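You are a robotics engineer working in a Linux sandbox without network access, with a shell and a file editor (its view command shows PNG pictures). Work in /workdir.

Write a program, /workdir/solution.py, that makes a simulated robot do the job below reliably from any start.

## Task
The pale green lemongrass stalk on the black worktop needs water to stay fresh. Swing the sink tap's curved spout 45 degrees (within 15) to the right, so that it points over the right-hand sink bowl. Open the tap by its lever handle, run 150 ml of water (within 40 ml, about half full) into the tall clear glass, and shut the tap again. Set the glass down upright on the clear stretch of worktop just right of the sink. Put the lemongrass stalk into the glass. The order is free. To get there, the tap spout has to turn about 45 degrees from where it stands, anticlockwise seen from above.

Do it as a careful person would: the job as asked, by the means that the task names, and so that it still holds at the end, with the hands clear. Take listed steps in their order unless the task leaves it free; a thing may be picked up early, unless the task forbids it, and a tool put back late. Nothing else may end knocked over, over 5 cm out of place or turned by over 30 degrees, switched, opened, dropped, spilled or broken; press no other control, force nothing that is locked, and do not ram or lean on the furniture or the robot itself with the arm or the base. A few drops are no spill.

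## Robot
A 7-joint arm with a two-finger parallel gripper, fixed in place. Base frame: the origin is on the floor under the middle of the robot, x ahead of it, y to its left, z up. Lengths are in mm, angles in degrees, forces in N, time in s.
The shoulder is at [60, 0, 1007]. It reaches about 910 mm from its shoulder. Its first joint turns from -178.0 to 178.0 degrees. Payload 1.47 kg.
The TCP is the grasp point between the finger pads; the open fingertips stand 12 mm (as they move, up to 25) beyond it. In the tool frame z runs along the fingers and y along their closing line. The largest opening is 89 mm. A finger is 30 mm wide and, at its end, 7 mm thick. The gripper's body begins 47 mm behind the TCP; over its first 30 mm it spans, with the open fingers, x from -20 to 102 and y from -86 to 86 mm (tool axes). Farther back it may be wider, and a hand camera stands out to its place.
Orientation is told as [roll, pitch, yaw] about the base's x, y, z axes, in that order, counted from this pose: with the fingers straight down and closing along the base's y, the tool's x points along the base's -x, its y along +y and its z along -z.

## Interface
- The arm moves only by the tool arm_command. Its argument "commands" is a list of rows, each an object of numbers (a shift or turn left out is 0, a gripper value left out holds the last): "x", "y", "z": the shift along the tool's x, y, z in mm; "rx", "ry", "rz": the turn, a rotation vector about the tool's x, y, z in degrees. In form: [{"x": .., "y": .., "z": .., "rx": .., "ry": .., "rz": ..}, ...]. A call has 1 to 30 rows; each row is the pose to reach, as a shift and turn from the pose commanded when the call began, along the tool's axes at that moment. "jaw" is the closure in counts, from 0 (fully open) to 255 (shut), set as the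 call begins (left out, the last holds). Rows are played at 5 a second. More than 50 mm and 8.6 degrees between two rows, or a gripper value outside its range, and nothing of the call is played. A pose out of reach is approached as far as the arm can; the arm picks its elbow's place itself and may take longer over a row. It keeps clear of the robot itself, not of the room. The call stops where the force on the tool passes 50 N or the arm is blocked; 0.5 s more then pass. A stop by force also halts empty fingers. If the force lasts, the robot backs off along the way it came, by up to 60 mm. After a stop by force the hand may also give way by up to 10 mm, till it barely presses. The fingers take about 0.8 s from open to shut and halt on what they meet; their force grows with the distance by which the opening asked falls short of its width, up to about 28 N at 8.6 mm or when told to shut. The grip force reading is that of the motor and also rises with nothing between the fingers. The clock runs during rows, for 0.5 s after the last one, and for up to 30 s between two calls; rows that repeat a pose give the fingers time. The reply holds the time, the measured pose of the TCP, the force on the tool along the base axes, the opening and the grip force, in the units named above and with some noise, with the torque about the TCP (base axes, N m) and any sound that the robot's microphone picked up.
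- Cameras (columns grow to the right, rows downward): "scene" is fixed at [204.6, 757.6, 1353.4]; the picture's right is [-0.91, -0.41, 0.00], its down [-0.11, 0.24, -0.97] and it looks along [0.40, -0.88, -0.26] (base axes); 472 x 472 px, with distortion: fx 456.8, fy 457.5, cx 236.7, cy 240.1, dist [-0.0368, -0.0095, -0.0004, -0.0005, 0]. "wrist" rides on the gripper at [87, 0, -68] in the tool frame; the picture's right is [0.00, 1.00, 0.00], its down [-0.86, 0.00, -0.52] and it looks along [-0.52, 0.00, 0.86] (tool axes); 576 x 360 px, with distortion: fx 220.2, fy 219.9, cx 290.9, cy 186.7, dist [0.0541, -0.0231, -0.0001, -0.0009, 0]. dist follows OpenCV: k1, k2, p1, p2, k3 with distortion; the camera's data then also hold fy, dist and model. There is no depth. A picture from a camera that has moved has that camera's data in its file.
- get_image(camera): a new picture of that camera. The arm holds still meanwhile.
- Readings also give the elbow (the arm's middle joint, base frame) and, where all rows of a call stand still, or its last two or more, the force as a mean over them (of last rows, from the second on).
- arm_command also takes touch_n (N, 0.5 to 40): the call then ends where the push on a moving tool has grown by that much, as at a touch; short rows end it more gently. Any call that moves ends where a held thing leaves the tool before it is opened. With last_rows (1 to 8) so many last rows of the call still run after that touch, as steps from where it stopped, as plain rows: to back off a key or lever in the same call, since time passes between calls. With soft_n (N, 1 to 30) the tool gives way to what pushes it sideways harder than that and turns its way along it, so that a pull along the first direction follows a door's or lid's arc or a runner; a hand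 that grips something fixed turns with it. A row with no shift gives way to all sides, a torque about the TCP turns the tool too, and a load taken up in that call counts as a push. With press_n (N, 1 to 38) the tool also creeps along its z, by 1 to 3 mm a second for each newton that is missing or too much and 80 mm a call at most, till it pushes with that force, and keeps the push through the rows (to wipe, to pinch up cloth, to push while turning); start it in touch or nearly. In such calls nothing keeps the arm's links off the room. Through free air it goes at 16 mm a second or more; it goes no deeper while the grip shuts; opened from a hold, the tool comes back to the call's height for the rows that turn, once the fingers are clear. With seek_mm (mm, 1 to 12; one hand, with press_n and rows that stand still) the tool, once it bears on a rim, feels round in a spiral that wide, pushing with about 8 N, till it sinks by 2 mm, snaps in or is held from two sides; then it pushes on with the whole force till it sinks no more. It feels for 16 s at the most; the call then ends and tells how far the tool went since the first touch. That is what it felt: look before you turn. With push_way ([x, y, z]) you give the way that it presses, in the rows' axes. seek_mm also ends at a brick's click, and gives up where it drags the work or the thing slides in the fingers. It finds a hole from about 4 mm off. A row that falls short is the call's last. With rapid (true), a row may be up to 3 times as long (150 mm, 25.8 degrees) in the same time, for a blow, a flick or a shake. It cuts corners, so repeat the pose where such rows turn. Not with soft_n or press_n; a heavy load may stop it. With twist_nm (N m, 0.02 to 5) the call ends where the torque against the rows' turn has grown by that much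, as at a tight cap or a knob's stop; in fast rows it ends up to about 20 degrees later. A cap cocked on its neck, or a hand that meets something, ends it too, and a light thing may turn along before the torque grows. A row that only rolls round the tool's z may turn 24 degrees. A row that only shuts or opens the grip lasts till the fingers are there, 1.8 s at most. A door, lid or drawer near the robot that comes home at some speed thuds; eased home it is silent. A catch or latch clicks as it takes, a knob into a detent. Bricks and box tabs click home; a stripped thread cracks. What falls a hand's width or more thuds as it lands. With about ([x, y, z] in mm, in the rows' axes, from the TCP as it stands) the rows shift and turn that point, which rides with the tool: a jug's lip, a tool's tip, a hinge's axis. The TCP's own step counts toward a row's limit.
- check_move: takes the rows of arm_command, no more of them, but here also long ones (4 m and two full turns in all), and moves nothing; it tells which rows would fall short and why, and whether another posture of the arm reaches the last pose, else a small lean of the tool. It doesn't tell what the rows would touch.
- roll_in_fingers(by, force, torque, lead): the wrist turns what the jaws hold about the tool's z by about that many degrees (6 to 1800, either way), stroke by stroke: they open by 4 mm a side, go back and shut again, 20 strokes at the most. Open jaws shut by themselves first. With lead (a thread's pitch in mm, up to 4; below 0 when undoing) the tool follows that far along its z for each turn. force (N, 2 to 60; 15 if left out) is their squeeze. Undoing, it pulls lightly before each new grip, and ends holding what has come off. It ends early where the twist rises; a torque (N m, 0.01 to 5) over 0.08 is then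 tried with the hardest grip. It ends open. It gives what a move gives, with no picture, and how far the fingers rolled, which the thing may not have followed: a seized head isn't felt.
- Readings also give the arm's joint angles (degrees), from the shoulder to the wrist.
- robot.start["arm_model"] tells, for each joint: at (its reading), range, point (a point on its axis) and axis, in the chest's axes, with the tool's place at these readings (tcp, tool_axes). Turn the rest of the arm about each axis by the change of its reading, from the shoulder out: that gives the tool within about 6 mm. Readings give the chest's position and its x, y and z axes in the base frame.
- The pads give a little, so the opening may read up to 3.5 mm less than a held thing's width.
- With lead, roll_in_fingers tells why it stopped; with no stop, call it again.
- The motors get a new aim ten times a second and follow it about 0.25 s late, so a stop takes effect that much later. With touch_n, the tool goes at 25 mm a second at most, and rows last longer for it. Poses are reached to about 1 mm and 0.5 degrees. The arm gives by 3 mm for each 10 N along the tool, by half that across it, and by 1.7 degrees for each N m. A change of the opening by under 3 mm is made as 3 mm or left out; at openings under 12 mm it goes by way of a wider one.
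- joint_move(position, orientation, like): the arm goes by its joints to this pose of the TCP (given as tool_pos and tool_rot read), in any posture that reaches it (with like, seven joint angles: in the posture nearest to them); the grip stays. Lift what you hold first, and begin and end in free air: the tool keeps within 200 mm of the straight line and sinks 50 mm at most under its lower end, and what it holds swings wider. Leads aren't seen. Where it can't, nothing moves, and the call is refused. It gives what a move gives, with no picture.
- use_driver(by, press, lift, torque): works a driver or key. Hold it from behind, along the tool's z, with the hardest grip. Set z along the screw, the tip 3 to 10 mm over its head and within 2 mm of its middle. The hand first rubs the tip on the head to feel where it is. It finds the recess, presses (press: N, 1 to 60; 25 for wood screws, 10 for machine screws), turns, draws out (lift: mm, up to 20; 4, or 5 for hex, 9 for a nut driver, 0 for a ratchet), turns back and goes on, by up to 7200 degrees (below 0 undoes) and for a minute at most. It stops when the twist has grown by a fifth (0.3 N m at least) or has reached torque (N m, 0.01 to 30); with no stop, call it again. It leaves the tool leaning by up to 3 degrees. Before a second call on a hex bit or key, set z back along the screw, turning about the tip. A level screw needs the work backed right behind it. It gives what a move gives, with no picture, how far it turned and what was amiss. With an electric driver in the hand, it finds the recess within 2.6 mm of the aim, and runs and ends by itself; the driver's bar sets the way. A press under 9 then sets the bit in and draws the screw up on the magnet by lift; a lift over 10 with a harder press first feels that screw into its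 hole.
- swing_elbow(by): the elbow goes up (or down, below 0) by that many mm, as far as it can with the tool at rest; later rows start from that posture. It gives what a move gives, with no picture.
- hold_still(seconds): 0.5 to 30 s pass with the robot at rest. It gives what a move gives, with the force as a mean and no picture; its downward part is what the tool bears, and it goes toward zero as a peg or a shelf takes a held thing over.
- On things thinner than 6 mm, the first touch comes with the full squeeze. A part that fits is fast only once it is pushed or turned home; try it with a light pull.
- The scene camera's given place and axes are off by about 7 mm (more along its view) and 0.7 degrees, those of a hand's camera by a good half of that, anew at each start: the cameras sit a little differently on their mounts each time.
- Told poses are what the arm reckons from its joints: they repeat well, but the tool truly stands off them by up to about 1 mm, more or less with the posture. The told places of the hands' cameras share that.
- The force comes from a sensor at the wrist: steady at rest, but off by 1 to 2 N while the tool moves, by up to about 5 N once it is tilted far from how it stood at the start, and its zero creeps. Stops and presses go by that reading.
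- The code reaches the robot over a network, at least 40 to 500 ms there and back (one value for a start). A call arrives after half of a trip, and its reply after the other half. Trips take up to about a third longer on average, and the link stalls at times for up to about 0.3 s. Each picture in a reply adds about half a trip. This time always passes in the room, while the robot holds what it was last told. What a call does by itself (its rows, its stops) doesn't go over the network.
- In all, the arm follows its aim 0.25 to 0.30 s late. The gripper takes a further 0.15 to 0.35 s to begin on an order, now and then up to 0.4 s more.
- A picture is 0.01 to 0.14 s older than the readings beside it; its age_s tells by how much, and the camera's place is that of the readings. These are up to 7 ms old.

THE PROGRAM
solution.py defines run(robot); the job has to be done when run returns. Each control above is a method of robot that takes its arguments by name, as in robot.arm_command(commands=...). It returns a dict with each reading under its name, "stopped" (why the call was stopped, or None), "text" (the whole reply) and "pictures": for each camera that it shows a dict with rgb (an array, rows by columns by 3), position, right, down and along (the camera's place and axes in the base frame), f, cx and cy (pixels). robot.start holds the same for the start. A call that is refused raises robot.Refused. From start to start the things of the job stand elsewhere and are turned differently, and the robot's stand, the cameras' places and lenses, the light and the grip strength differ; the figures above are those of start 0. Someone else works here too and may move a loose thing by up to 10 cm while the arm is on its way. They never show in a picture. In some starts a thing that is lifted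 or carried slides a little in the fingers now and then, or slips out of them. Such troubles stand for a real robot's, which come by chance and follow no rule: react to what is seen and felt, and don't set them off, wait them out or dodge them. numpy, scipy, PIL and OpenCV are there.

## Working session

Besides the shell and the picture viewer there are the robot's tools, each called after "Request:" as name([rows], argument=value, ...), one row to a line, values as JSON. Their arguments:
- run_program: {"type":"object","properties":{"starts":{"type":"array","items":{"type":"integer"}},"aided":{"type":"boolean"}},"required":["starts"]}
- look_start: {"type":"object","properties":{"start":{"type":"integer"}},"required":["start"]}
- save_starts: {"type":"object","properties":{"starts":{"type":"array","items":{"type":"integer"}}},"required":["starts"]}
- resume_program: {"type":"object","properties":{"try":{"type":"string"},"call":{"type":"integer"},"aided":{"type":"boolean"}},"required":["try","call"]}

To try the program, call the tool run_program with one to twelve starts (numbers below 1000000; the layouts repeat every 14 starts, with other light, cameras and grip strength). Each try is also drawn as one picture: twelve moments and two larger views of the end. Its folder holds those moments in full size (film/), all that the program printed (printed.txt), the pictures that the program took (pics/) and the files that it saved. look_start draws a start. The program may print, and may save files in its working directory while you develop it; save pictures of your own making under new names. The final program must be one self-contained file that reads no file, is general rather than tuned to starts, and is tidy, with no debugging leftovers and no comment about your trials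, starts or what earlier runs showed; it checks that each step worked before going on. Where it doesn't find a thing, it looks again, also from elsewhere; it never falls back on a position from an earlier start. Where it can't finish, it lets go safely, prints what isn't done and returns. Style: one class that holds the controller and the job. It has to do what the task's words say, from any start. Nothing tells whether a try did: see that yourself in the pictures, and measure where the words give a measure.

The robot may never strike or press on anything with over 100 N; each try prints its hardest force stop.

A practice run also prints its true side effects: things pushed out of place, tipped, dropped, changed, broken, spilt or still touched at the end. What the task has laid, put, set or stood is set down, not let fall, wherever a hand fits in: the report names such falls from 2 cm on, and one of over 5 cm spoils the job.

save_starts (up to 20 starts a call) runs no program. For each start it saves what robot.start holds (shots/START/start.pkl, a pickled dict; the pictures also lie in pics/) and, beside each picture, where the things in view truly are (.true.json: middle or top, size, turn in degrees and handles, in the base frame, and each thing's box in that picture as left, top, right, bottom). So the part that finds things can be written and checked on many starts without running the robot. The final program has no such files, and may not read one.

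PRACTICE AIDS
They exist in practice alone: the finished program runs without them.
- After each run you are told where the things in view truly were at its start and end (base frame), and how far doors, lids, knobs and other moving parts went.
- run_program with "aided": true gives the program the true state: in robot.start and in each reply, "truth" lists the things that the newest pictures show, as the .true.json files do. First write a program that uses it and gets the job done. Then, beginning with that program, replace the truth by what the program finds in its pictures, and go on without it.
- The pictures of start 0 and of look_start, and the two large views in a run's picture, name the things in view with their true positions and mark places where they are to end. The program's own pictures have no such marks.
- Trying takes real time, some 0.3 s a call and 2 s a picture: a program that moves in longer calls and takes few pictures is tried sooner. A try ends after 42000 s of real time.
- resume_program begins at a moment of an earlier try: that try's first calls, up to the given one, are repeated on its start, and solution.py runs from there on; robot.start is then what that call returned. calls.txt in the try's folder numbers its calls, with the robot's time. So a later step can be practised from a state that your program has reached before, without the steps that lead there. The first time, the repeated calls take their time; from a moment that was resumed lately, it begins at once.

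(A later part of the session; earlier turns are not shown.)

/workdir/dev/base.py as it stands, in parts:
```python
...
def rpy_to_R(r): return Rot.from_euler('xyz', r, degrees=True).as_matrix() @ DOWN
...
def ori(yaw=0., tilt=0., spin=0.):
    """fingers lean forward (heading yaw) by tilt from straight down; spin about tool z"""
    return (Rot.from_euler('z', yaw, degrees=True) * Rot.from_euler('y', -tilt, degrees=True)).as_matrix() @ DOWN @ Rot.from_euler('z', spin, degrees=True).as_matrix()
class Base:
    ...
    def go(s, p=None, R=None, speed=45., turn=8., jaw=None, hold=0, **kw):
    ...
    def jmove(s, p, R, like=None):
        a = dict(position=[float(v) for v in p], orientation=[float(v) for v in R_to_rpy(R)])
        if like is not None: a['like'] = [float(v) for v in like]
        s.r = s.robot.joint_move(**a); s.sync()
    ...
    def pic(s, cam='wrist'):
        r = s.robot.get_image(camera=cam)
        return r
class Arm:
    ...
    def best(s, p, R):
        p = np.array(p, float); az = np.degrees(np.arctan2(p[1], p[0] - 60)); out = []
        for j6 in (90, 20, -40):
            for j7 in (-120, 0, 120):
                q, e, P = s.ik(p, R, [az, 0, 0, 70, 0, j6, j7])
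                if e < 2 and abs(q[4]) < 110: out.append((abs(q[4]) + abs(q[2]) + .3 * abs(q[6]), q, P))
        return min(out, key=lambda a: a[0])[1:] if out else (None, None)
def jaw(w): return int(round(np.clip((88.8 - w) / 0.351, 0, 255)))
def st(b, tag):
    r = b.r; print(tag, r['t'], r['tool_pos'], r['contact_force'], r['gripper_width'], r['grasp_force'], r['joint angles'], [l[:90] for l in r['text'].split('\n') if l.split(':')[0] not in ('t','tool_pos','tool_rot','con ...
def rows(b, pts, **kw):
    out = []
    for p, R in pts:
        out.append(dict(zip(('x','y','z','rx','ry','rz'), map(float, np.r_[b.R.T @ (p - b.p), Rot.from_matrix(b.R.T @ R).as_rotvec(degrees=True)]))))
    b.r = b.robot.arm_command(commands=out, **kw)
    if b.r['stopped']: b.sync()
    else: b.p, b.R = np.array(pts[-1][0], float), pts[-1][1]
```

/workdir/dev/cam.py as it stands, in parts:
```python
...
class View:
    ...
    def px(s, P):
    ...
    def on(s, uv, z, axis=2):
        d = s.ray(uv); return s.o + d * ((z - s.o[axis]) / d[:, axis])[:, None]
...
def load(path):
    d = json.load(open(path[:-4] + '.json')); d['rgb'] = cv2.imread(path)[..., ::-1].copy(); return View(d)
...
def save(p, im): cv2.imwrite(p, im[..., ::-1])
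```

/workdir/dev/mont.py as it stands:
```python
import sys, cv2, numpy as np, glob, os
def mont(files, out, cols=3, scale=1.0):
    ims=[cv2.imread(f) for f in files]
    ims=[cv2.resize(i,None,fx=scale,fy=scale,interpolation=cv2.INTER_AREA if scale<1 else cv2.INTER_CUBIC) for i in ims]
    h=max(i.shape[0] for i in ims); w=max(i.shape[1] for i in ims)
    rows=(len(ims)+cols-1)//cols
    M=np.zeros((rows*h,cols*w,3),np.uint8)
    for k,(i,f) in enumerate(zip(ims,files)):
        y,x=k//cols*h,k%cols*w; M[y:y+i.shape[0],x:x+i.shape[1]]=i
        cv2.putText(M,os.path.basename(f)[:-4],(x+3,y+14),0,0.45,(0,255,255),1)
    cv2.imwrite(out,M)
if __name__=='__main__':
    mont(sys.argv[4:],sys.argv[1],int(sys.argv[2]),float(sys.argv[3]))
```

```bash
cd /workdir/runs/009_start0; grep -v "^\[{" printed.txt | cut -c1-200 | head -7; tail -5 calls.txt; python3 ../../dev/mont.py ../../tmp/m.png 3 0.85 $(ls pics/*wrist.png | tail -n 9); cd /workdir; cat > dev/t1.py <<'EOF'
exec(open('dev/base.py').read())
np.set_printoptions(precision=1,suppress=True,linewidth=150)
a=Arm(pickle.load(open('shots/0/start.pkl','rb')))
for G in ([500,-470],[450,-370],[450,-470],[550,-520],[550,-620]):
  for tilt in (76,60,50):
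    h=np.degrees(np.arctan2(G[1],G[0]-60)); R=ori(h,tilt,180)
    for z in (1020,1180):
        q,P=a.best([G[0],G[1],z],R); print(G,tilt,z,q,None if q is None else (P[3],P[5]))
EOF
python3 dev/t1.py
```

```text
out 339.6 [551.8, -22.3, 1029.4] [0.3, 0.1, -5.6] 68.7 27.7 [-12.0, -8.1, 1.5, 121.1, 25.4, 55.1, -68.0] []
over 345.0 [501.2, -470.0, 1028.8] [-0.1, -0.3, -4.4] 68.7 27.0 [-31.5, 15.3, -17.3, 97.3, 7.1, 43.3, -4.5] []
STOP t: 348.2 | tool_pos: [501.2, -470.0, 981.5] | tool_rot: [-0.1, 25.1, 133.3] | contact_force: [0.4, -1.0, -2.3] | ft_torque: [-0.05, 0.0, 0.0] | gripper_width: 68.7 | grasp_force: 27.2 | joint ang
down 348.2 [501.2, -470.0, 981.5] [0.4, -1.0, -2.3] 68.7 27.2 [-31.7, 17.4, -16.7, 102.5, 8.5, 36.0, -5.7] ['stopped in row 7: the force on the tool changed by as much as was asked; the commanded pos'
side 354.4 [400.3, -361.9, 1040.6] [0.6, -0.3, 0.7] 88.7 0.0 [-76.5, -6.9, 28.6, 160.5, -2.3, -50.1, 4.4] []
J 359.9 [343.0, -350.7, 1076.2] [0.0, -0.2, 0.2] 88.7 0.1 [-45.8, -5.7, -5.0, 105.3, -0.7, 80.2, -129.7] []
STOP t: 365.6 | tool_pos: [343.3, -350.4, 894.9] | tool_rot: [-0.2, -0.1, -100.9] | contact_force: [-0.4, 0.1, 0.5] | ft_torque: [0.02, -0.02, -0.01] | gripper_width: 36.7 | grasp_force: 0.1 | joint a
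248 368.8 s arm_command
249 368.9 s get_image
250 371.7 s arm_command
251 371.8 s get_image
252 373.1 s arm_command
[500, -470] 76 1020 [-46.9  19.8   0.  130.4   0.  -46.2  -0. ] (array([ 161.5, -108.4, 1264.8]), array([ 323.8, -281.7, 1006. ]))
[500, -470] 76 1180 [-46.9   1.6   0.  123.3   0.1 -20.9  -0.1] (array([ 101.4,  -44.3, 1298.3]), array([ 323.9, -281.6, 1166. ]))
[500, -470] 60 1020 [-46.9  11.1  -0.  127.6   0.1 -18.8  -0.1] (array([ 133.8,  -78.9, 1284.2]), array([ 328.1, -286.1, 1077.7]))
[500, -470] 60 1180 [-46.9  -1.1   0.  114.2  -0.1   6.9   0.1] (array([  91.8,  -34.1, 1300.8]), array([ 328. , -286.2, 1237.7]))
[500, -470] 50 1020 [-46.9   8.9  -0.  122.3  -0.1  -1.3   0.1] (array([ 126.5,  -71.1, 1288.1]), array([ 337.4, -296.4, 1120.5]))
[500, -470] 50 1180 [-46.9   0.6   0.  105.3  -0.   24.2   0. ] (array([  97.7,  -40.4, 1299.3]), array([ 337.5, -296.3, 1280.5]))
[450, -370] 76 1020 [-43.5   5.2   0.  152.6   0.  -53.8  -0. ] (array([ 117. ,  -54.1, 1293.9]), array([ 263. , -192.5, 1006. ]))
[450, -370] 76 1180 [-43.5 -18.7   0.  144.1   0.1 -21.4  -0.1] (array([  27.7,   30.5, 1301.2]), array([ 263.1, -192.4, 1166. ]))
[450, -370] 60 1020 [-43.4  -6.8   0.  149.7   0.1 -22.9  -0.1] (array([  72.5,  -12. , 1304. ]), array([ 267.5, -196.6, 1077.7]))
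[450, -370] 60 1180 [-43.5 -21.8   0.  134.5  -0.1   7.3   0.1] (array([  16.4,   41.2, 1298.4]), array([ 267.4, -196.8, 1237.7]))
[450, -370] 50 1020 [-43.5 -10.    0.  144.4  -0.1  -4.3   0.1] (array([  60.4,   -0.5, 1304.5]), array([ 277.4, -206.4, 1120.5]))
[450, -370] 50 1180 [-43.5 -20.    0.  125.9  -0.   24.1   0. ] (array([  23. ,   35. , 1300.1]), array([ 277.4, -206.3, 1280.5]))
[450, -470] 76 1020 [-50.3  15.3   0.  137.6   0.  -48.9  -0. ] (array([ 141.6,  -98.4, 1275.6]), array([ 285.4, -271.5, 1006. ]))
[450, -470] 76 1180 [-50.3  -4.5   0.  130.2   0.1 -21.7  -0.1] (array([  78.8,  -22.8, 1303. ]), array([ 285.5, -271.4, 1166. ]))
[450, -470] 60 1020 [-50.3   5.8   0.  134.8   0.1 -20.6  -0.1] (array([ 112.1,  -62.9, 1293.1]), array([ 289.4, -276.2, 1077.7]))
[450, -470] 60 1180 [-50.3  -7.4   0.  121.1  -0.1   6.3   0.1] (array([  69. ,  -11. , 1304.2]), array([ 289.3, -276.3, 1237.7]))
[450, -470] 50 1020 [-50.3   3.2  -0.  129.6  -0.1  -2.8   0.1] (array([ 103.9,  -53.1, 1296.4]), array([ 298. , -287. , 1120.5]))
[450, -470] 50 1180 [-50.3  -5.8   0.  112.3  -0.   23.5   0. ] (array([  74.3,  -17.3, 1303.7]), array([ 298.1, -286.9, 1280.5]))
[550, -520] 76 1020 [-46.7  29.7   0.  113.8   0.  -39.5  -0. ] (array([ 190.8, -138.8, 1235.4]), array([ 373.2, -332.3, 1006. ]))
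[550, -520] 76 1180 [-46.7  14.4  -0.  106.9   0.1 -17.3  -0.1] (array([ 144.8,  -90. , 1277.6]), array([ 373.3, -332.2, 1166. ]))
[550, -520] 60 1020 [-46.7  22.6  -0.  110.9   0.  -13.5  -0. ] (array([ 170.4, -117.1, 1257.2]), array([ 377.4, -336.7, 1077.7]))
[550, -520] 60 1180 [-46.7  12.4  -0.   97.5  -0.   10.1   0. ] (array([ 138.4,  -83.3, 1281.6]), array([ 377.4, -336.8, 1237.7]))
[550, -520] 50 1020 [-46.7  21.2  -0.  105.1  -0.    3.7   0. ] (array([ 166.1, -112.7, 1261.1]), array([ 386.9, -346.9, 1120.5]))
[550, -520] 50 1180 [-46.7  14.8   0.   87.4  -0.   27.9   0. ] (array([ 146. ,  -91.3, 1276.8]), array([ 386.9, -346.8, 1280.5]))
[550, -620] 76 1020 [-51.7  41.6  -0.   92.9   0.  -30.5  -0. ] (array([ 205. , -183.5, 1191. ]), array([ 390.2, -417.6, 1006. ]))
[550, -620] 76 1180 [-51.6  29.1  -0.   85.3   0.  -10.4   0. ] (array([ 176.9, -147.9, 1237.2]), array([ 390.2, -417.7, 1166. ]))
[550, -620] 60 1020 [-51.7  36.   -0.   89.5  -0.   -5.4   0.1] (array([ 193. , -168.3, 1213.1]), array([ 393.9, -422.5, 1077.7]))
[550, -620] 60 1180 [-51.7  28.9  -0.   74.   -0.   17.2   0. ] (array([ 176.1, -147. , 1238.1]), array([ 394. , -422.5, 1237.7]))
[550, -620] 50 1020 [-51.7  35.8  -0.   82.4  -0.   11.8   0. ] (array([ 192.6, -167.8, 1213.9]), array([ 402.5, -433.4, 1120.5]))
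[550, -620] 50 1180 [-51.7  33.7  -0.   59.4  -0.   36.9   0. ] (array([ 187.8, -161.8, 1221.5]), array([ 402.5, -433.3, 1280.5]))
```

View /workdir/tmp/m.png

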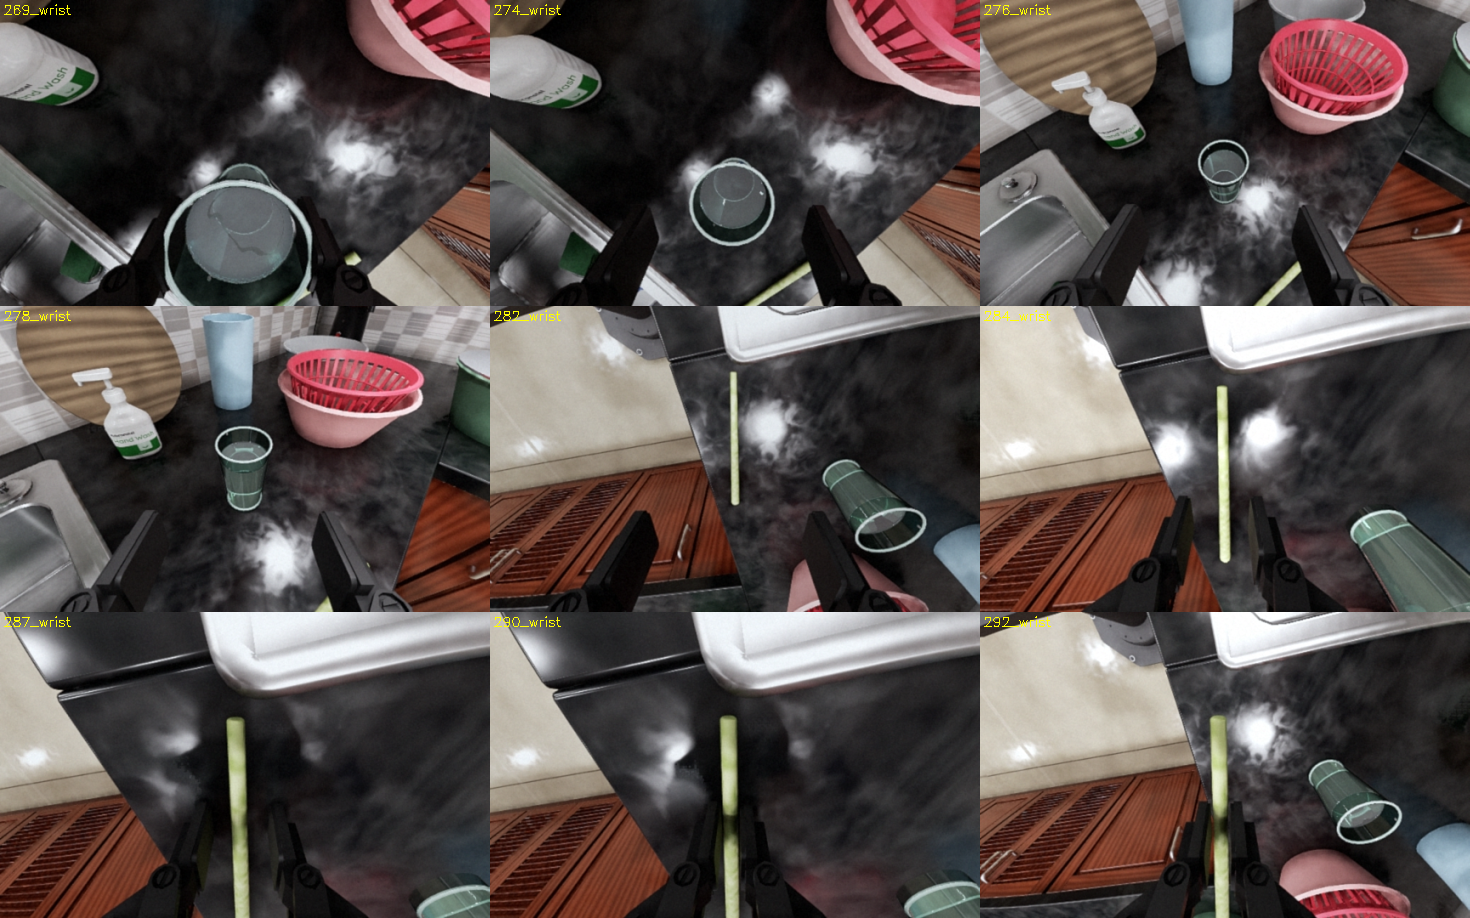

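```bash
cd /workdir; cat > dev/e1.py <<'EOF'
def run(robot):
    b = Base(robot)
    def tr(cam='wrist'):
        print([t for t in b.pic(cam)['truth'] if t['name'] in ('tall glass', 'lemongrass stalk')])
    R = ori(-47, 76, 180); G = np.array([501, -469, 878.]); hd = np.array([np.cos(np.radians(-47)), np.sin(np.radians(-47)), 0])
    tipt = np.array([-152, 0, 21.]); end = G - 14 * hd - R @ tipt
    b.go([420, -385, 1200], ori(-47, 0, 180)); st(b, 'turn')
    b.go(end + 165 * R[:, 0] - 70 * hd, R); st(b, 'tilt'); tr()
    b.go(end + 165 * R[:, 0]); tr(); tr('scene')
    b.go(end + 15 * R[:, 0], speed=5, touch_n=2); st(b, 'in'); tr()
    b.go(end - 12 * R[:, 0], speed=1.5, touch_n=1.5); st(b, 'bottom'); tr()
    b.go(jaw=jaw(50), hold=3); tr()
    b.go(b.p - 80 * R[:, 2], speed=20); tr(); tr('scene')
EOF
cat dev/base.py dev/e1.py > solution.py
```

```text
(no output)
```

Request:
resume_program(try="runs/009_start0", call=252, aided=true)

```text
start 0: the program ran to its end; ended at 394 s after 15 calls; force stops 0; side effects: none; picture: runs/010_start0/film.png
truly, at the start (base frame, mm): tap spout middle [732.0, 262.0, 1142.0], turned to 0.0 degrees (shut 0.0, open 60.0); tall glass middle [577.0, -453.0, 933.0], turned 16.0 degrees; worktop beside the sink top [500.0, -470.0, 870.0], turned -90.0 degrees; lemongrass stalk middle [335.0, -392.0, 877.0], turned 79.0 degrees
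truly, at the end (base frame, mm): tap spout middle [758.0, 204.0, 1142.0], turned to 48.2 degrees (shut 0.0, open 60.0); tall glass middle [501.0, -469.0, 933.0], turned 14.0 degrees; worktop beside the sink top [500.0, -470.0, 870.0], turned -90.0 degrees; lemongrass stalk middle [517.0, -483.0, 987.0], turned -45.0 degrees; soap dispenser pump middle [753.0, -401.0, 1028.0], slid to -0.0 (shut 0.0, open 13.0); soap dispenser middle [750.0, -410.0, 938.0], turned -110.0 degrees; red colander middle [500.0, -780.0, 943.0], turned -90.0 degrees; pink basin middle [500.0, -780.0, 926.0], turned -90.0 degrees; round board middle [885.0, -470.0, 1004.0], turned -90.0 degrees; plug middle [804.0, -200.0, 886.0], turned -90.0 degrees
truly, parts that move: tap spout turns from 0 (shut) to 60 (open) degrees: 0 at the start, 0 to 48.2 on the way, 48.2 at the end; tap lever turns from 0 (shut) to 40 (open) degrees: -0 at the start, -0 to -0 on the way, -0 at the end; soap dispenser pump slides from 0 (shut) to 13 (open) mm: -0 at the start, -0 to -0 on the way, -0 at the end
, 72.0, 125.0], 'yaw': 14.0, 'tilt': 0, 'foot_top_z': [870.0, 995.0]}, {'name': 'lemongrass stalk', 'centre': [537.0, -507.0, 1145.0], 'size': [220.0, 13.0, 13.0], 'yaw': -48.0, 'tilt': 76, 'foot_top_z': [1037.0, 1254.0]}]
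in 387.8 [505.6, -473.2, 1046.5] [1.2, 0.1, 0.8] 12.9 9.5 [-66.7, 18.3, 24.0, 128.7, 7.4, -42.2, -11.7] []
[{'name': 'tall glass', 'centre': [501.0, -469.0, 933.0], 'size': [72.0, 72.0, 125.0], 'yaw': 14.0, 'tilt': 0, 'foot_top_z': [870.0, 995.0]}, {'name': 'lemongrass stalk', 'centre': [513.0, -480.0, 1000.0], 'size': [220.0, 13.0, 13.0], 'yaw': -48.0, 'tilt': 76, 'foot_top_z': [892.0, 1108.0]}]
STOP t: 390.3 | tool_pos: [503.5, -471.7, 1036.9] | tool_rot: [-0.3, 76.1, 132.6] | contact_force: [0.9, -0.2, 1.4] | ft_torque: [0.1, 0.1, -0.11] | gripper_width: 12.9 | grasp_force: 9.5 | joint angles: [-66.5, 19.4, 23.7, 129.3, 7.0, -44.0, -11.7] | elbow: [135.9, -122.0, 1267.2] | joints allow a turn about the tool's z of: [320.0, -320.0]  | stopped: stopped in row 9: the force on the tool changed by as much as was asked; the commanded pose now lies on the row's line, as far along as the tool got
bottom 390.3 [503.5, -471.7, 1036.9] [0.9, -0.2, 1.4] 12.9 9.5 [-66.5, 19.4, 23.7, 129.3, 7.0, -44.0, -11.7] ['stopped in row 9: the force on the tool changed by as much as was asked; the commanded pos']
[{'name': 'tall glass', 'centre': [501.0, -469.0, 933.0], 'size': [72.0, 72.0, 125.0], 'yaw': 14.0, 'tilt': 0, 'foot_top_z': [870.0, 995.0]}, {'name': 'lemongrass stalk', 'centre': [511.0, -479.0, 990.0], 'size': [220.0, 13.0, 13.0], 'yaw': -47.0, 'tilt': 76, 'foot_top_z': [882.0, 1099.0]}]
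[{'name': 'tall glass', 'centre': [501.0, -469.0, 933.0], 'size': [72.0, 72.0, 125.0], 'yaw': 14.0, 'tilt': 0, 'foot_top_z': [870.0, 995.0]}, {'name': 'lemongrass stalk', 'centre': [517.0, -483.0, 987.0], 'size': [220.0, 13.0, 13.0], 'yaw': -45.0, 'tilt': 69, 'foot_top_z': [882.0, 1093.0]}]
[{'name': 'tall glass', 'centre': [501.0, -469.0, 933.0], 'size': [72.0, 72.0, 125.0], 'yaw': 14.0, 'tilt': 0, 'foot_top_z': [870.0, 995.0]}, {'name': 'lemongrass stalk', 'centre': [517.0, -483.0, 987.0], 'size': [220.0, 13.0, 13.0], 'yaw': -45.0, 'tilt': 69, 'foot_top_z': [882.0, 1093.0]}]
[{'name': 'tall glass', 'centre': [501.0, -469.0, 933.0], 'size': [72.0, 72.0, 125.0], 'yaw': 14.0, 'tilt': 0, 'foot_top_z': [870.0, 995.0]}, {'name': 'lemongrass stalk', 'centre': [517.0, -483.0, 987.0], 'size': [220.0, 13.0, 13.0], 'yaw': -45.0, 'tilt': 69, 'foot_top_z': [882.0, 1093.0]}]
```

```bash
cd /workdir/runs/010_start0; grep -v "^\[{" printed.txt | cut -c1-160 | head -2; python3 ../../dev/mont.py ../../tmp/m.png 3 0.8 $(ls pics/*.png | sed -n '1,3p;5p;7,8p')
```

```text
turn 377.0 [420.0, -385.9, 1200.8] [0.0, -0.3, -0.5] 12.9 9.6 [-36.9, 21.3, -16.6, 50.2, 6.6, 109.1, -3.1] []
tilt 379.8 [482.7, -447.8, 1192.5] [1.0, -0.1, 1.0] 12.9 9.3 [-63.6, -4.5, 15.6, 128.0, -4.1, -19.8, 4.8] []
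```

View /workdir/tmp/m.png

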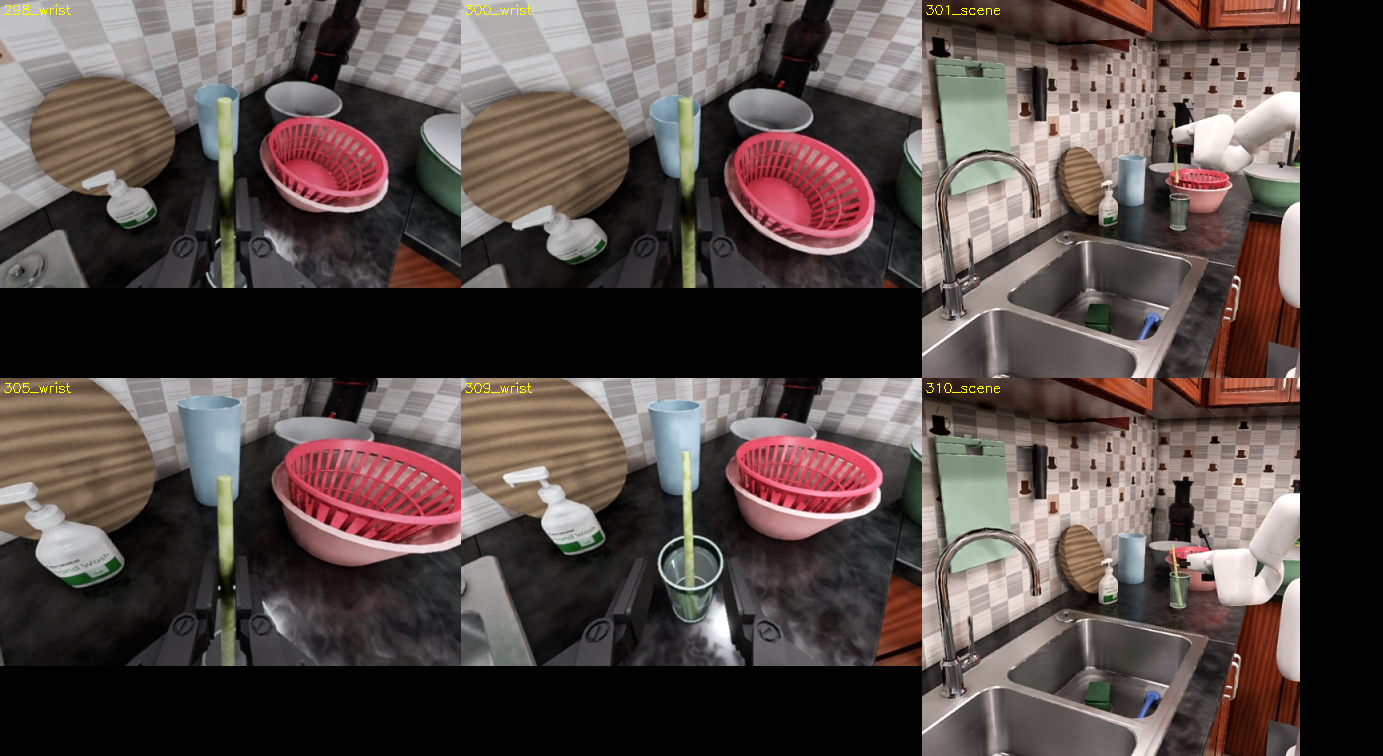

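```bash
cd /workdir; python3 - <<'EOF'
import sys; sys.path.insert(0,'dev')
from cam import *
np.set_printoptions(precision=0,suppress=True)
v=load('shots/1/pics/000_scene.png'); print('wall/cabinet', v.on([[300,88],[200,92]],935,0), 'front edge', v.on([[355,20],[140,78]],600,0), v.on([[355,20],[140,78]],650,0))
v=load('shots/11/pics/000_scene.png'); print(v.on([[300,52],[440,48]],935,0), v.on([[125,48],[390,22]],600,0), v.on([[125,48],[390,22]],650,0))
EOF
cat > dev/e1.py <<'EOF'
def run(robot):
    b = Base(robot); a = Arm(robot.start)
    def J(p, R):
        q, P = a.best(p, R); b.jmove(p, R, q); st(b, 'J')
    J([430, 60, 1200], ori(5, 42, 180)); b.pic()
    b.go([450, -300, 1200], ori(-10, 33, 180)); st(b, 'v2'); b.pic()
    b.go([330, -480, 1200], ori(-70, 28, 180)); st(b, 'v3'); b.pic()
    b.go([560, -480, 1200], ori(-45, 20, 180)); st(b, 'v4'); b.pic()
    b.go([500, -450, 1100], ori(-45, 25, 180))
    for d in (1.5, 5):
        out = []
        for i in range(8):
            p = b.p + [0, 0, d * (-1) ** i]
            rows(b, [(p, b.R)] * 4); out.append(b.r['mean force'][2])
        print('scatter', d, out, round(float(np.std(out, ddof=1)), 3), b.r['t'])
EOF
cat dev/base.py dev/e1.py > solution.py
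```

```text
wall/cabinet [[ 935. -188. 1479.]
 [ 935.  264. 1500.]] front edge [[ 600. -475. 1560.]
 [ 600.  244. 1507.]] [[ 650. -458. 1576.]
 [ 650.  302. 1520.]]
[[ 935.  -40. 1473.]
 [ 935. -450. 1460.]] [[ 600.  385. 1488.]
 [ 600. -452. 1474.]] [[ 650.  456. 1498.]
 [ 650. -432. 1483.]]
```

Request:
run_program(starts=[0,1,2,3,4,5,6], aided=true)

```text
start 0: the program ran to its end; ended at 36 s after 25 calls; force stops 0; side effects: none; picture: runs/011_start0/film.png
truly, at the start (base frame, mm): tap spout middle [732.0, 262.0, 1142.0], turned to 0.0 degrees (shut 0.0, open 60.0); tall glass middle [577.0, -453.0, 933.0], turned 16.0 degrees; worktop beside the sink top [500.0, -470.0, 870.0], turned -90.0 degrees; lemongrass stalk middle [335.0, -392.0, 877.0], turned 79.0 degrees
truly, at the end (base frame, mm): tap spout middle [732.0, 262.0, 1142.0], turned to 0.0 degrees (shut 0.0, open 60.0); tall glass middle [577.0, -453.0, 933.0], turned 16.0 degrees; worktop beside the sink top [500.0, -470.0, 870.0], turned -90.0 degrees; lemongrass stalk middle [335.0, -392.0, 877.0], turned 79.0 degrees; soap dispenser pump middle [753.0, -401.0, 1028.0], slid to -0.0 (shut 0.0, open 13.0); soap dispenser middle [750.0, -410.0, 938.0], turned -110.0 degrees; red colander middle [500.0, -780.0, 943.0], turned -90.0 degrees; pink basin middle [500.0, -780.0, 926.0], turned -90.0 degrees; round board middle [885.0, -470.0, 1004.0], turned -90.0 degrees; utensil holder middle [780.0, -710.0, 970.0], turned -90.0 degrees
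truly, parts that move: tap spout turns from 0 (shut) to 60 (open) degrees: 0 at the start, 0 to 0 on the way, 0 at the end; soap dispenser pump slides from 0 (shut) to 13 (open) mm: -0 at the start, -0 to -0 on the way, -0 at the end
J 3.9 [430.3, 60.2, 1200.0] [1.0, -0.3, -0.3] 88.7 0.1 [6.8, -48.6, 2.8, 136.0, -1.4, 50.7, 5.2] []
v2 6.6 [450.4, -300.4, 1199.1] [0.5, -0.1, 0.0] 88.7 0.0 [4.3, -23.0, -38.5, 108.3, -0.1, 59.6, -26.1] []
v3 8.9 [330.6, -480.5, 1198.9] [-0.2, -0.4, 0.4] 88.7 0.0 [-16.0, -6.5, -39.5, 94.6, -11.6, 63.2, 16.4] []
v4 11.2 [533.0, -479.3, 1198.4] [-0.5, -0.2, 0.0] 88.7 0.1 [-37.8, 42.8, -28.1, 24.0, 21.3, 94.3, -2.2] ['out of reach, approached as far as the arm can: row 6 (row 6: the arm is stretched; short ']
scatter 1.5 [-0.09, -0.09, -0.18, -0.16, -0.13, 0.07, 0.02, -0.08] 0.086 24.3
scatter 5 [0.25, -0.03, -0.23, -0.49, -0.18, -0.19, 0.07, -0.2] 0.222 35.8

start 1: the program ran to its end; ended at 37 s after 25 calls; force stops 0; side effects: none; picture: runs/011_start1/film.png
truly, at the start (base frame, mm): tap spout middle [732.0, 212.0, 1142.0], turned to 0.0 degrees (shut 0.0, open 60.0); tall glass middle [529.0, -558.0, 933.0], turned -143.0 degrees; worktop beside the sink top [500.0, -520.0, 870.0], turned -90.0 degrees; lemongrass stalk middle [355.0, -410.0, 877.0], turned 98.0 degrees
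truly, at the end (base frame, mm): tap spout middle [732.0, 212.0, 1142.0], turned to 0.0 degrees (shut 0.0, open 60.0); tall glass middle [529.0, -558.0, 933.0], turned -143.0 degrees; worktop beside the sink top [500.0, -520.0, 870.0], turned -90.0 degrees; lemongrass stalk middle [355.0, -410.0, 877.0], turned 98.0 degrees; soap dispenser pump middle [753.0, -451.0, 1028.0], slid to -0.0 (shut 0.0, open 13.0); soap dispenser middle [750.0, -460.0, 938.0], turned -110.0 degrees; red colander middle [500.0, -830.0, 943.0], turned -90.0 degrees; pink basin middle [500.0, -830.0, 926.0], turned -90.0 degrees; round board middle [885.0, -520.0, 1004.0], turned -90.0 degrees; plug middle [804.0, -250.0, 886.0], turned -90.0 degrees
truly, parts that move: tap spout turns from 0 (shut) to 60 (open) degrees: 0 at the start, 0 to 0 on the way, 0 at the end; soap dispenser pump slides from 0 (shut) to 13 (open) mm: -0 at the start, -0 to -0 on the way, -0 at the end
J 3.6 [430.1, 60.2, 1199.9] [-0.4, 0.1, 0.1] 88.9 0.1 [6.9, -48.7, 2.7, 136.1, -1.0, 50.6, 4.6] []
v2 6.3 [448.5, -300.6, 1201.3] [-0.5, 0.1, 0.0] 88.9 0.0 [3.7, -23.1, -37.9, 108.1, -0.6, 60.0, -25.6] []
v3 8.9 [328.0, -480.6, 1201.2] [0.1, 0.3, -0.2] 88.9 0.1 [-16.8, -6.3, -38.9, 94.0, -11.6, 64.1, 16.3] []
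v4 11.2 [530.9, -480.4, 1200.6] [-0.1, 0.4, 0.0] 88.9 0.1 [-38.4, 43.8, -29.4, 21.8, 22.7, 95.4, -1.8] ['out of reach, approached as far as the arm can: row 6 (row 6: the arm is stretched; short ']
scatter 1.5 [0.0, 0.15, -0.03, 0.1, 0.09, 0.19, 0.08, 0.08] 0.072 24.8
scatter 5 [-0.17, 0.11, -0.06, 0.04, 0.0, -0.06, 0.06, 0.02] 0.087 36.5

start 2: the program ran to its end; ended at 41 s after 25 calls; force stops 0; side effects: none; picture: runs/011_start2/film.png
truly, at the start (base frame, mm): tap spout middle [782.0, 212.0, 1142.0], turned to 0.0 degrees (shut 0.0, open 60.0); tall glass middle [598.0, -375.0, 933.0], turned 33.0 degrees; worktop beside the sink top [550.0, -520.0, 870.0], turned -90.0 degrees; lemongrass stalk middle [393.0, -469.0, 877.0], turned 66.0 degrees
truly, at the end (base frame, mm): tap spout middle [782.0, 212.0, 1142.0], turned to 0.0 degrees (shut 0.0, open 60.0); tall glass middle [598.0, -375.0, 933.0], turned 33.0 degrees; worktop beside the sink top [550.0, -520.0, 870.0], turned -90.0 degrees; lemongrass stalk middle [393.0, -469.0, 877.0], turned 66.0 degrees; soap dispenser pump middle [803.0, -451.0, 1028.0], slid to -0.0 (shut 0.0, open 13.0); soap dispenser middle [800.0, -460.0, 938.0], turned -110.0 degrees; red colander middle [550.0, -830.0, 943.0], turned -90.0 degrees; pink basin middle [550.0, -830.0, 926.0], turned -90.0 degrees
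truly, parts that move: tap spout turns from 0 (shut) to 60 (open) degrees: 0 at the start, 0 to 0 on the way, 0 at the end; soap dispenser pump slides from 0 (shut) to 13 (open) mm: -0 at the start, -0 to -0 on the way, -0 at the end
J 3.6 [430.0, 60.4, 1199.7] [0.3, -0.4, 0.2] 88.8 0.1 [6.7, -48.5, 2.8, 135.8, -1.0, 51.0, 4.7] []
v2 6.7 [450.4, -300.8, 1200.6] [0.1, -0.2, -0.2] 88.8 0.0 [3.9, -23.0, -38.2, 108.3, -0.1, 59.6, -25.8] []
v3 9.7 [330.0, -480.8, 1199.4] [-0.1, -0.3, -0.2] 88.8 0.0 [-16.6, -6.5, -39.0, 94.6, -11.4, 63.3, 16.6] []
v4 12.4 [532.3, -480.1, 1199.2] [-0.1, 0.0, 0.7] 88.8 0.0 [-37.8, 43.1, -29.3, 23.6, 22.6, 94.5, -2.0] ['out of reach, approached as far as the arm can: row 6 (row 6: the arm is stretched; short ']
scatter 1.5 [-0.01, 0.02, -0.04, 0.01, 0.08, 0.04, 0.12, 0.02] 0.05 27.7
scatter 5 [-0.06, -0.11, -0.06, 0.15, 0.04, 0.04, 0.02, 0.0] 0.08 40.8

start 3: the program ran to its end; ended at 44 s after 25 calls; force stops 0; side effects: none; picture: runs/011_start3/film.png
truly, at the start (base frame, mm): tap spout middle [732.0, 212.0, 1142.0], turned to 0.0 degrees (shut 0.0, open 60.0); tall glass middle [650.0, -381.0, 933.0], turned 54.0 degrees; worktop beside the sink top [500.0, -520.0, 870.0], turned -90.0 degrees; lemongrass stalk middle [447.0, -543.0, 877.0], turned 107.0 degrees
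truly, at the end (base frame, mm): tap spout middle [732.0, 212.0, 1142.0], turned to 0.0 degrees (shut 0.0, open 60.0); tall glass middle [650.0, -381.0, 933.0], turned 54.0 degrees; worktop beside the sink top [500.0, -520.0, 870.0], turned -90.0 degrees; lemongrass stalk middle [447.0, -543.0, 877.0], turned 107.0 degrees; soap dispenser pump middle [753.0, -451.0, 1028.0], slid to -0.0 (shut 0.0, open 13.0); soap dispenser middle [750.0, -460.0, 938.0], turned -110.0 degrees; red colander middle [500.0, -830.0, 943.0], turned -90.0 degrees; round board middle [885.0, -520.0, 1004.0], turned -90.0 degrees; pink basin middle [500.0, -830.0, 926.0], turned -90.0 degrees; plug middle [804.0, -250.0, 886.0], turned -90.0 degrees
truly, parts that move: tap spout turns from 0 (shut) to 60 (open) degrees: 0 at the start, 0 to 0 on the way, 0 at the end; soap dispenser pump slides from 0 (shut) to 13 (open) mm: -0 at the start, -0 to -0 on the way, -0 at the end
J 3.8 [430.7, 59.8, 1200.0] [-0.1, -0.2, -0.3] 88.7 0.0 [7.3, -48.6, 2.4, 136.0, -1.5, 50.6, 5.0] []
v2 6.9 [448.9, -299.8, 1201.3] [0.2, -0.1, -0.2] 88.7 0.0 [4.4, -23.3, -38.4, 108.2, -0.6, 60.0, -25.5] []
v3 10.1 [329.3, -479.9, 1201.6] [0.0, -0.1, -0.3] 88.7 0.0 [-16.2, -6.5, -39.3, 94.1, -11.6, 63.8, 16.2] []
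v4 12.9 [531.6, -479.5, 1201.3] [0.0, 0.1, 0.0] 88.7 0.0 [-37.9, 43.6, -30.3, 22.4, 23.3, 95.2, -2.2] ['out of reach, approached as far as the arm can: row 6 (row 6: the arm is stretched; short ']
scatter 1.5 [-0.1, -0.27, -0.33, -0.23, -0.05, 0.01, -0.09, -0.11] 0.117 30.2
scatter 5 [-0.1, -0.13, -0.06, -0.08, -0.33, -0.23, -0.17, -0.35] 0.112 43.4

start 4: the program ran to its end; ended at 37 s after 25 calls; force stops 0; side effects: none; picture: runs/011_start4/film.png
truly, at the start (base frame, mm): tap spout middle [732.0, 312.0, 1142.0], turned to 0.0 degrees (shut 0.0, open 60.0); tall glass middle [620.0, -521.0, 933.0], turned 12.0 degrees; worktop beside the sink top [500.0, -420.0, 870.0], turned -90.0 degrees; lemongrass stalk middle [359.0, -322.0, 877.0], turned -128.0 degrees
truly, at the end (base frame, mm): tap spout middle [732.0, 312.0, 1142.0], turned to 0.0 degrees (shut 0.0, open 60.0); tall glass middle [620.0, -521.0, 933.0], turned 12.0 degrees; worktop beside the sink top [500.0, -420.0, 870.0], turned -90.0 degrees; lemongrass stalk middle [359.0, -322.0, 877.0], turned -128.0 degrees; soap dispenser pump middle [753.0, -351.0, 1028.0], slid to -0.0 (shut 0.0, open 13.0); red colander middle [500.0, -730.0, 943.0], turned -90.0 degrees; soap dispenser middle [750.0, -360.0, 938.0], turned -110.0 degrees; pink basin middle [500.0, -730.0, 926.0], turned -90.0 degrees; utensil holder middle [780.0, -660.0, 970.0], turned -90.0 degrees; round board middle [885.0, -420.0, 1004.0], turned -90.0 degrees
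truly, parts that move: tap spout turns from 0 (shut) to 60 (open) degrees: 0 at the start, 0 to 0 on the way, 0 at the end; soap dispenser pump slides from 0 (shut) to 13 (open) mm: -0 at the start, -0 to -0 on the way, -0 at the end
J 3.7 [429.7, 60.0, 1199.7] [-0.2, -0.3, 0.3] 88.7 0.0 [6.7, -48.9, 2.8, 136.4, -1.0, 50.4, 4.7] []
v2 6.4 [450.7, -300.2, 1201.0] [-0.2, 0.1, 0.4] 88.7 0.0 [3.7, -22.5, -37.9, 107.7, -0.3, 60.2, -25.6] []
v3 9.1 [329.7, -479.9, 1201.8] [-0.1, 0.4, 0.0] 88.7 0.2 [-16.5, -6.2, -39.0, 93.8, -11.4, 64.0, 16.3] []
v4 11.5 [531.6, -478.9, 1200.1] [0.1, 0.2, 0.1] 88.7 0.0 [-36.8, 42.2, -29.9, 25.3, 21.9, 93.9, -2.4] ['out of reach, approached as far as the arm can: row 6 (row 6: the arm is stretched; short ']
scatter 1.5 [0.02, 0.22, 0.18, 0.17, 0.12, 0.04, 0.07, 0.08] 0.072 25.2
scatter 5 [0.11, 0.12, -0.06, -0.03, 0.11, 0.1, 0.01, -0.06] 0.081 37.1

start 5: the program ran to its end; ended at 41 s after 25 calls; force stops 0; side effects: none; picture: runs/011_start5/film.png
truly, at the start (base frame, mm): tap spout middle [732.0, 212.0, 1142.0], turned to 0.0 degrees (shut 0.0, open 60.0); tall glass middle [352.0, -625.0, 933.0], turned 19.0 degrees; worktop beside the sink top [500.0, -520.0, 870.0], turned -90.0 degrees; lemongrass stalk middle [518.0, -537.0, 877.0], turned -169.0 degrees
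truly, at the end (base frame, mm): tap spout middle [732.0, 212.0, 1142.0], turned to 0.0 degrees (shut 0.0, open 60.0); tall glass middle [352.0, -625.0, 933.0], turned 19.0 degrees; worktop beside the sink top [500.0, -520.0, 870.0], turned -90.0 degrees; lemongrass stalk middle [518.0, -537.0, 877.0], turned -169.0 degrees; soap dispenser pump middle [753.0, -451.0, 1028.0], slid to -0.0 (shut 0.0, open 13.0); soap dispenser middle [750.0, -460.0, 938.0], turned -110.0 degrees; red colander middle [500.0, -830.0, 943.0], turned -90.0 degrees; round board middle [885.0, -520.0, 1004.0], turned -90.0 degrees; pink basin middle [500.0, -830.0, 926.0], turned -90.0 degrees; plug middle [804.0, -250.0, 886.0], turned -90.0 degrees
truly, parts that move: tap spout turns from 0 (shut) to 60 (open) degrees: 0 at the start, 0 to 0 on the way, 0 at the end; soap dispenser pump slides from 0 (shut) to 13 (open) mm: -0 at the start, -0 to -0 on the way, -0 at the end
J 4.0 [429.7, 59.8, 1199.8] [-0.6, 0.5, 0.1] 88.8 0.0 [7.1, -48.6, 2.6, 135.9, -1.7, 51.0, 5.4] []
v2 7.2 [452.5, -299.8, 1200.3] [-0.6, 0.7, -0.1] 88.8 0.0 [4.8, -22.8, -38.7, 107.9, -0.2, 59.8, -25.7] []
v3 10.2 [332.9, -480.3, 1199.9] [-0.8, 0.6, -0.3] 88.8 0.1 [-15.6, -5.9, -39.9, 93.9, -11.1, 63.7, 15.9] []
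v4 12.9 [534.1, -478.6, 1199.6] [-0.8, 0.5, -0.4] 88.8 0.1 [-36.6, 42.0, -30.5, 25.9, 23.0, 93.5, -3.0] ['out of reach, approached as far as the arm can: row 6 (row 6: the arm is stretched; short ']
scatter 1.5 [-0.12, -0.22, -0.36, -0.4, -0.26, -0.27, -0.31, -0.29] 0.086 28.2
scatter 5 [-0.52, -0.25, -0.19, -0.2, -0.26, -0.38, -0.44, -0.21] 0.124 41.1

start 6: the program ran to its end; ended at 42 s after 25 calls; force stops 0; side effects: none; picture: runs/011_start6/film.png
truly, at the start (base frame, mm): tap spout middle [732.0, 312.0, 1142.0], turned to 0.0 degrees (shut 0.0, open 60.0); tall glass middle [651.0, -507.0, 933.0], turned 40.0 degrees; worktop beside the sink top [500.0, -420.0, 870.0], turned -90.0 degrees; lemongrass stalk middle [440.0, -446.0, 877.0], turned 155.0 degrees
truly, at the end (base frame, mm): tap spout middle [732.0, 312.0, 1142.0], turned to 0.0 degrees (shut 0.0, open 60.0); tall glass middle [651.0, -507.0, 933.0], turned 40.0 degrees; worktop beside the sink top [500.0, -420.0, 870.0], turned -90.0 degrees; lemongrass stalk middle [440.0, -446.0, 877.0], turned 155.0 degrees; soap dispenser pump middle [753.0, -351.0, 1028.0], slid to -0.0 (shut 0.0, open 13.0); red colander middle [500.0, -730.0, 943.0], turned -90.0 degrees; soap dispenser middle [750.0, -360.0, 938.0], turned -110.0 degrees; pink basin middle [500.0, -730.0, 926.0], turned -90.0 degrees; utensil holder middle [780.0, -660.0, 970.0], turned -90.0 degrees; round board middle [885.0, -420.0, 1004.0], turned -90.0 degrees
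truly, parts that move: tap spout turns from 0 (shut) to 60 (open) degrees: 0 at the start, 0 to 0 on the way, 0 at the end; soap dispenser pump slides from 0 (shut) to 13 (open) mm: -0 at the start, -0 to -0 on the way, -0 at the end
J 3.8 [429.7, 60.6, 1199.5] [0.2, -0.1, 0.2] 88.8 0.0 [6.7, -48.7, 2.9, 136.0, -1.2, 50.8, 4.6] []
v2 6.9 [449.1, -301.2, 1198.9] [0.0, 0.3, 0.3] 88.8 0.1 [3.9, -22.9, -38.3, 108.2, 0.0, 59.9, -25.8] []
v3 9.8 [328.1, -480.2, 1197.2] [0.2, 0.0, 0.0] 88.8 0.0 [-16.5, -6.7, -39.0, 95.1, -11.8, 63.2, 16.6] []
v4 12.4 [531.7, -480.4, 1196.9] [0.1, -0.2, 0.7] 88.8 0.1 [-39.1, 44.5, -28.5, 20.8, 22.7, 95.9, -1.8] ['out of reach, approached as far as the arm can: row 6 (row 6: the arm is stretched; short ']
scatter 1.5 [0.29, 0.13, 0.23, -0.08, 0.01, 0.0, 0.05, 0.0] 0.127 29.1
scatter 5 [0.09, 0.12, 0.0, -0.01, 0.12, 0.19, 0.08, 0.23] 0.083 41.8
```

```bash
cd /workdir; python3 dev/mont.py tmp/m.png 4 0.72 $(for s in 2 3 4 5; do ls runs/011_start$s/pics/*wrist.png | tail -n 4; done)
```

```text
(no output)
```

View /workdir/tmp/m.png

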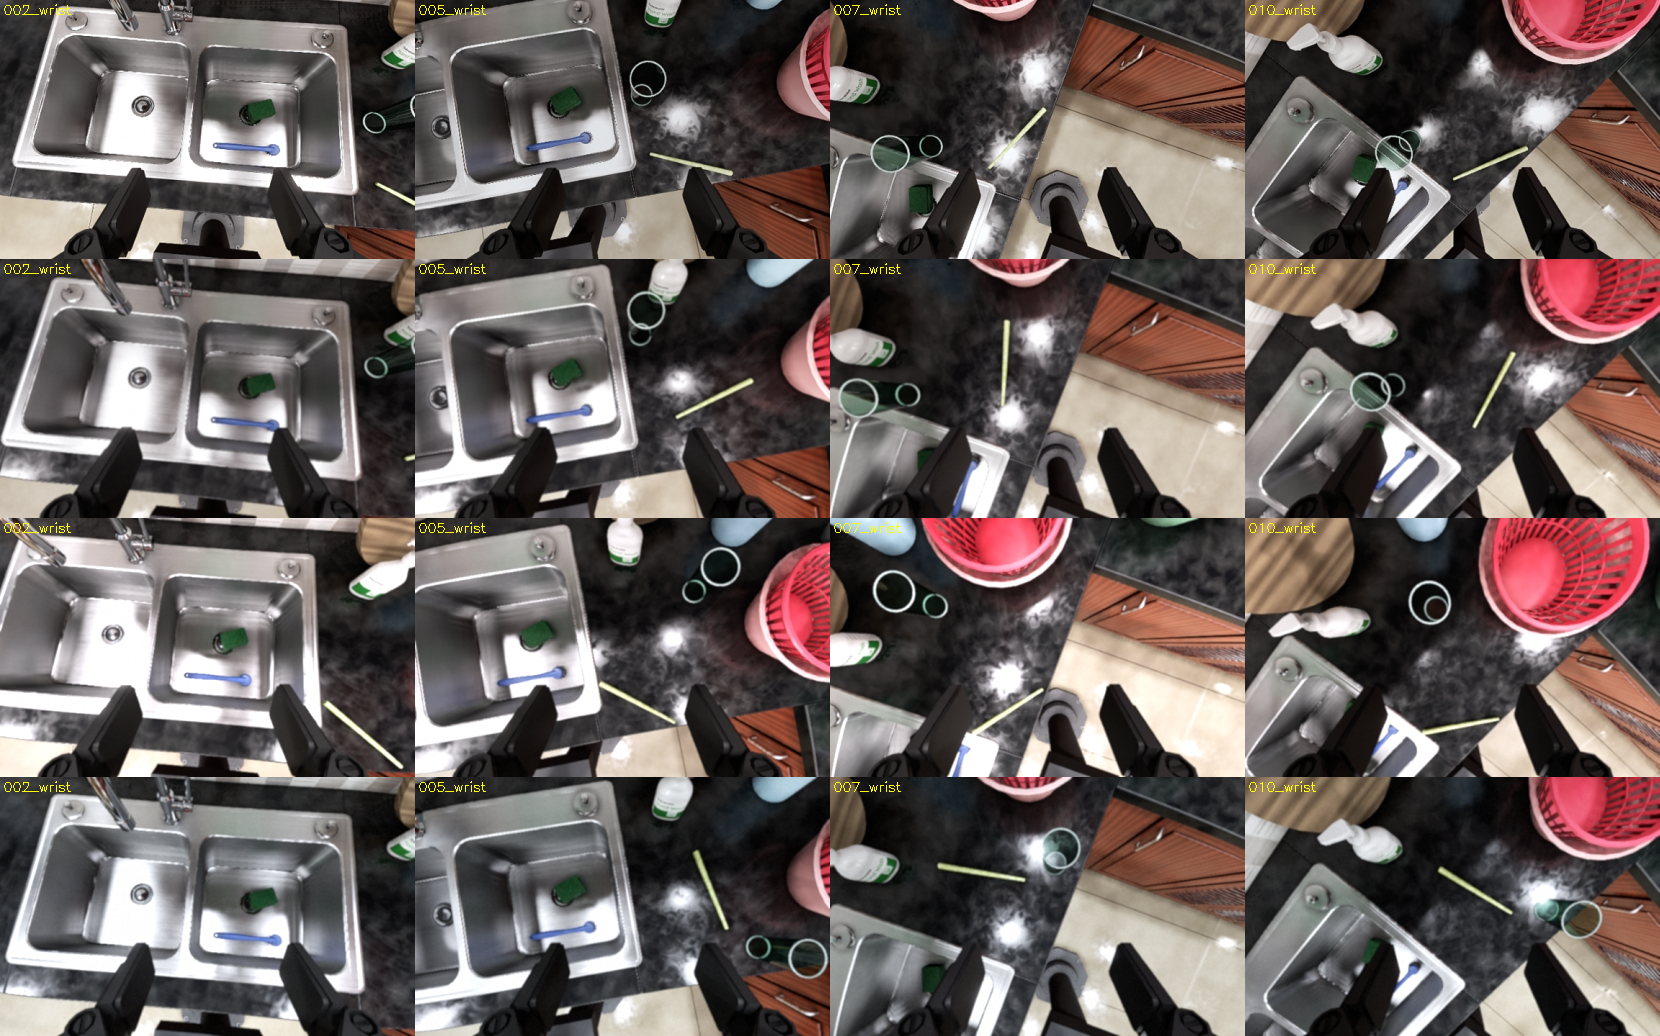

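```bash
cd /workdir; cat > dev/fing.py <<'EOF'
import sys,glob,json,pickle,itertools; sys.path.insert(0,'dev')
from cam import *
exec(open('dev/base.py').read())
from scipy import ndimage as ndi, optimize as opt
np.set_printoptions(precision=1,suppress=True,linewidth=150)
def mountview(i, rgb):
    s=pickle.load(open(f'shots/{i}/start.pkl','rb')); w=dict(s['pictures']['wrist']); R=rpy_to_R(s['tool_rot'])
    w['position']=R.T@(w['position']-s['tool_pos'])
    for k in('right','down','along'): w[k]=R.T@w[k]
    w['rgb']=rgb; return View(w)
def edges(half=44.4):
    E=[]
    for s in(-1,1):
        for y in np.linspace(2,5.5,6): E.append([(15,s*(half+y),12),(0,0,1)])
        for x in np.linspace(-11,11,10): E.append([(x,s*half,12),(0,-s,0)])
        for z in np.linspace(-18,8,10): E.append([(-15,s*half,z),(0,-s,0)])
        for z in np.linspace(-4,9,6): E.append([(15,s*(half+7),z),(0,s,0)])
    E=np.array(E,float); return E[:,0],E[:,1]
def samp(g,uv): return ndi.map_coordinates(g,[uv[...,1],uv[...,0]],order=1,mode='nearest')
if __name__=='__main__':
  out=[]
  for i in range(7):
    ims=[cv2.imread(f)[...,::-1] for f in sorted(glob.glob(f'runs/011_start{i}/pics/*wrist.png'))]
    mx=np.max(ims,0); v=mountview(i,mx); g=np.minimum(mx.mean(2),130.)
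    P,N=edges()
    def sc(d,w): 
        d=np.asarray(d)[...,None,:]
        return np.mean(samp(g,v.px(P+w*N-d))-samp(g,v.px(P-w*N-d)),-1)
    G=np.array(list(itertools.product(np.arange(-12,13,2.),repeat=3))); d=G[np.argmax(sc(G,2.))]
    for w in(1.,.5): d=opt.minimize(lambda d:-sc(d,w),d,method='Nelder-Mead',options=dict(initial_simplex=d+np.r_[np.zeros((1,3)),np.eye(3)])).x
    print(i,d,sc(d,.5),sc(d,2.))
    im=cv2.resize((255*(mx/255.)**0.6).astype(np.uint8),None,fx=4,fy=4,interpolation=cv2.INTER_CUBIC)
    for u in v.px(P-d): cv2.circle(im,(int(u[0]*4+2),int(u[1]*4+2)),1,(255,0,0),-1)
    c=(v.px(np.array([[0,-44,0],[0,44,0.]])-d)*4).astype(int)
    out.append(np.hstack([im[c[0,1]-170:c[0,1]+230,c[0,0]-120:c[0,0]+100],im[c[0,1]-170:c[0,1]+230,c[1,0]-100:c[1,0]+120]]))
  save('tmp/m.png',np.hstack([out[k] for k in(1,2,5)]))
EOF
python3 dev/fing.py
```

```text
0 [2.7 4.9 4.4] 72.69964355571241 95.81128068191018
1 [-0.8  1.1  0.4] 75.71869295285657 92.25733951334944
2 [ 2.8 -0.3 -0.1] 65.21274122373687 79.17917949355422
3 [-2.2  3.9  6.5] 53.2612085729935 84.56651166854475
4 [-4.2  2.3  6.7] 47.73118306419614 69.01138795701439
5 [-3.7 -5.3  4.8] 52.26948896597498 80.9299731239927
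6 [-2.3 -4.7 13.4] 60.57016870534689 92.08777406940243
```

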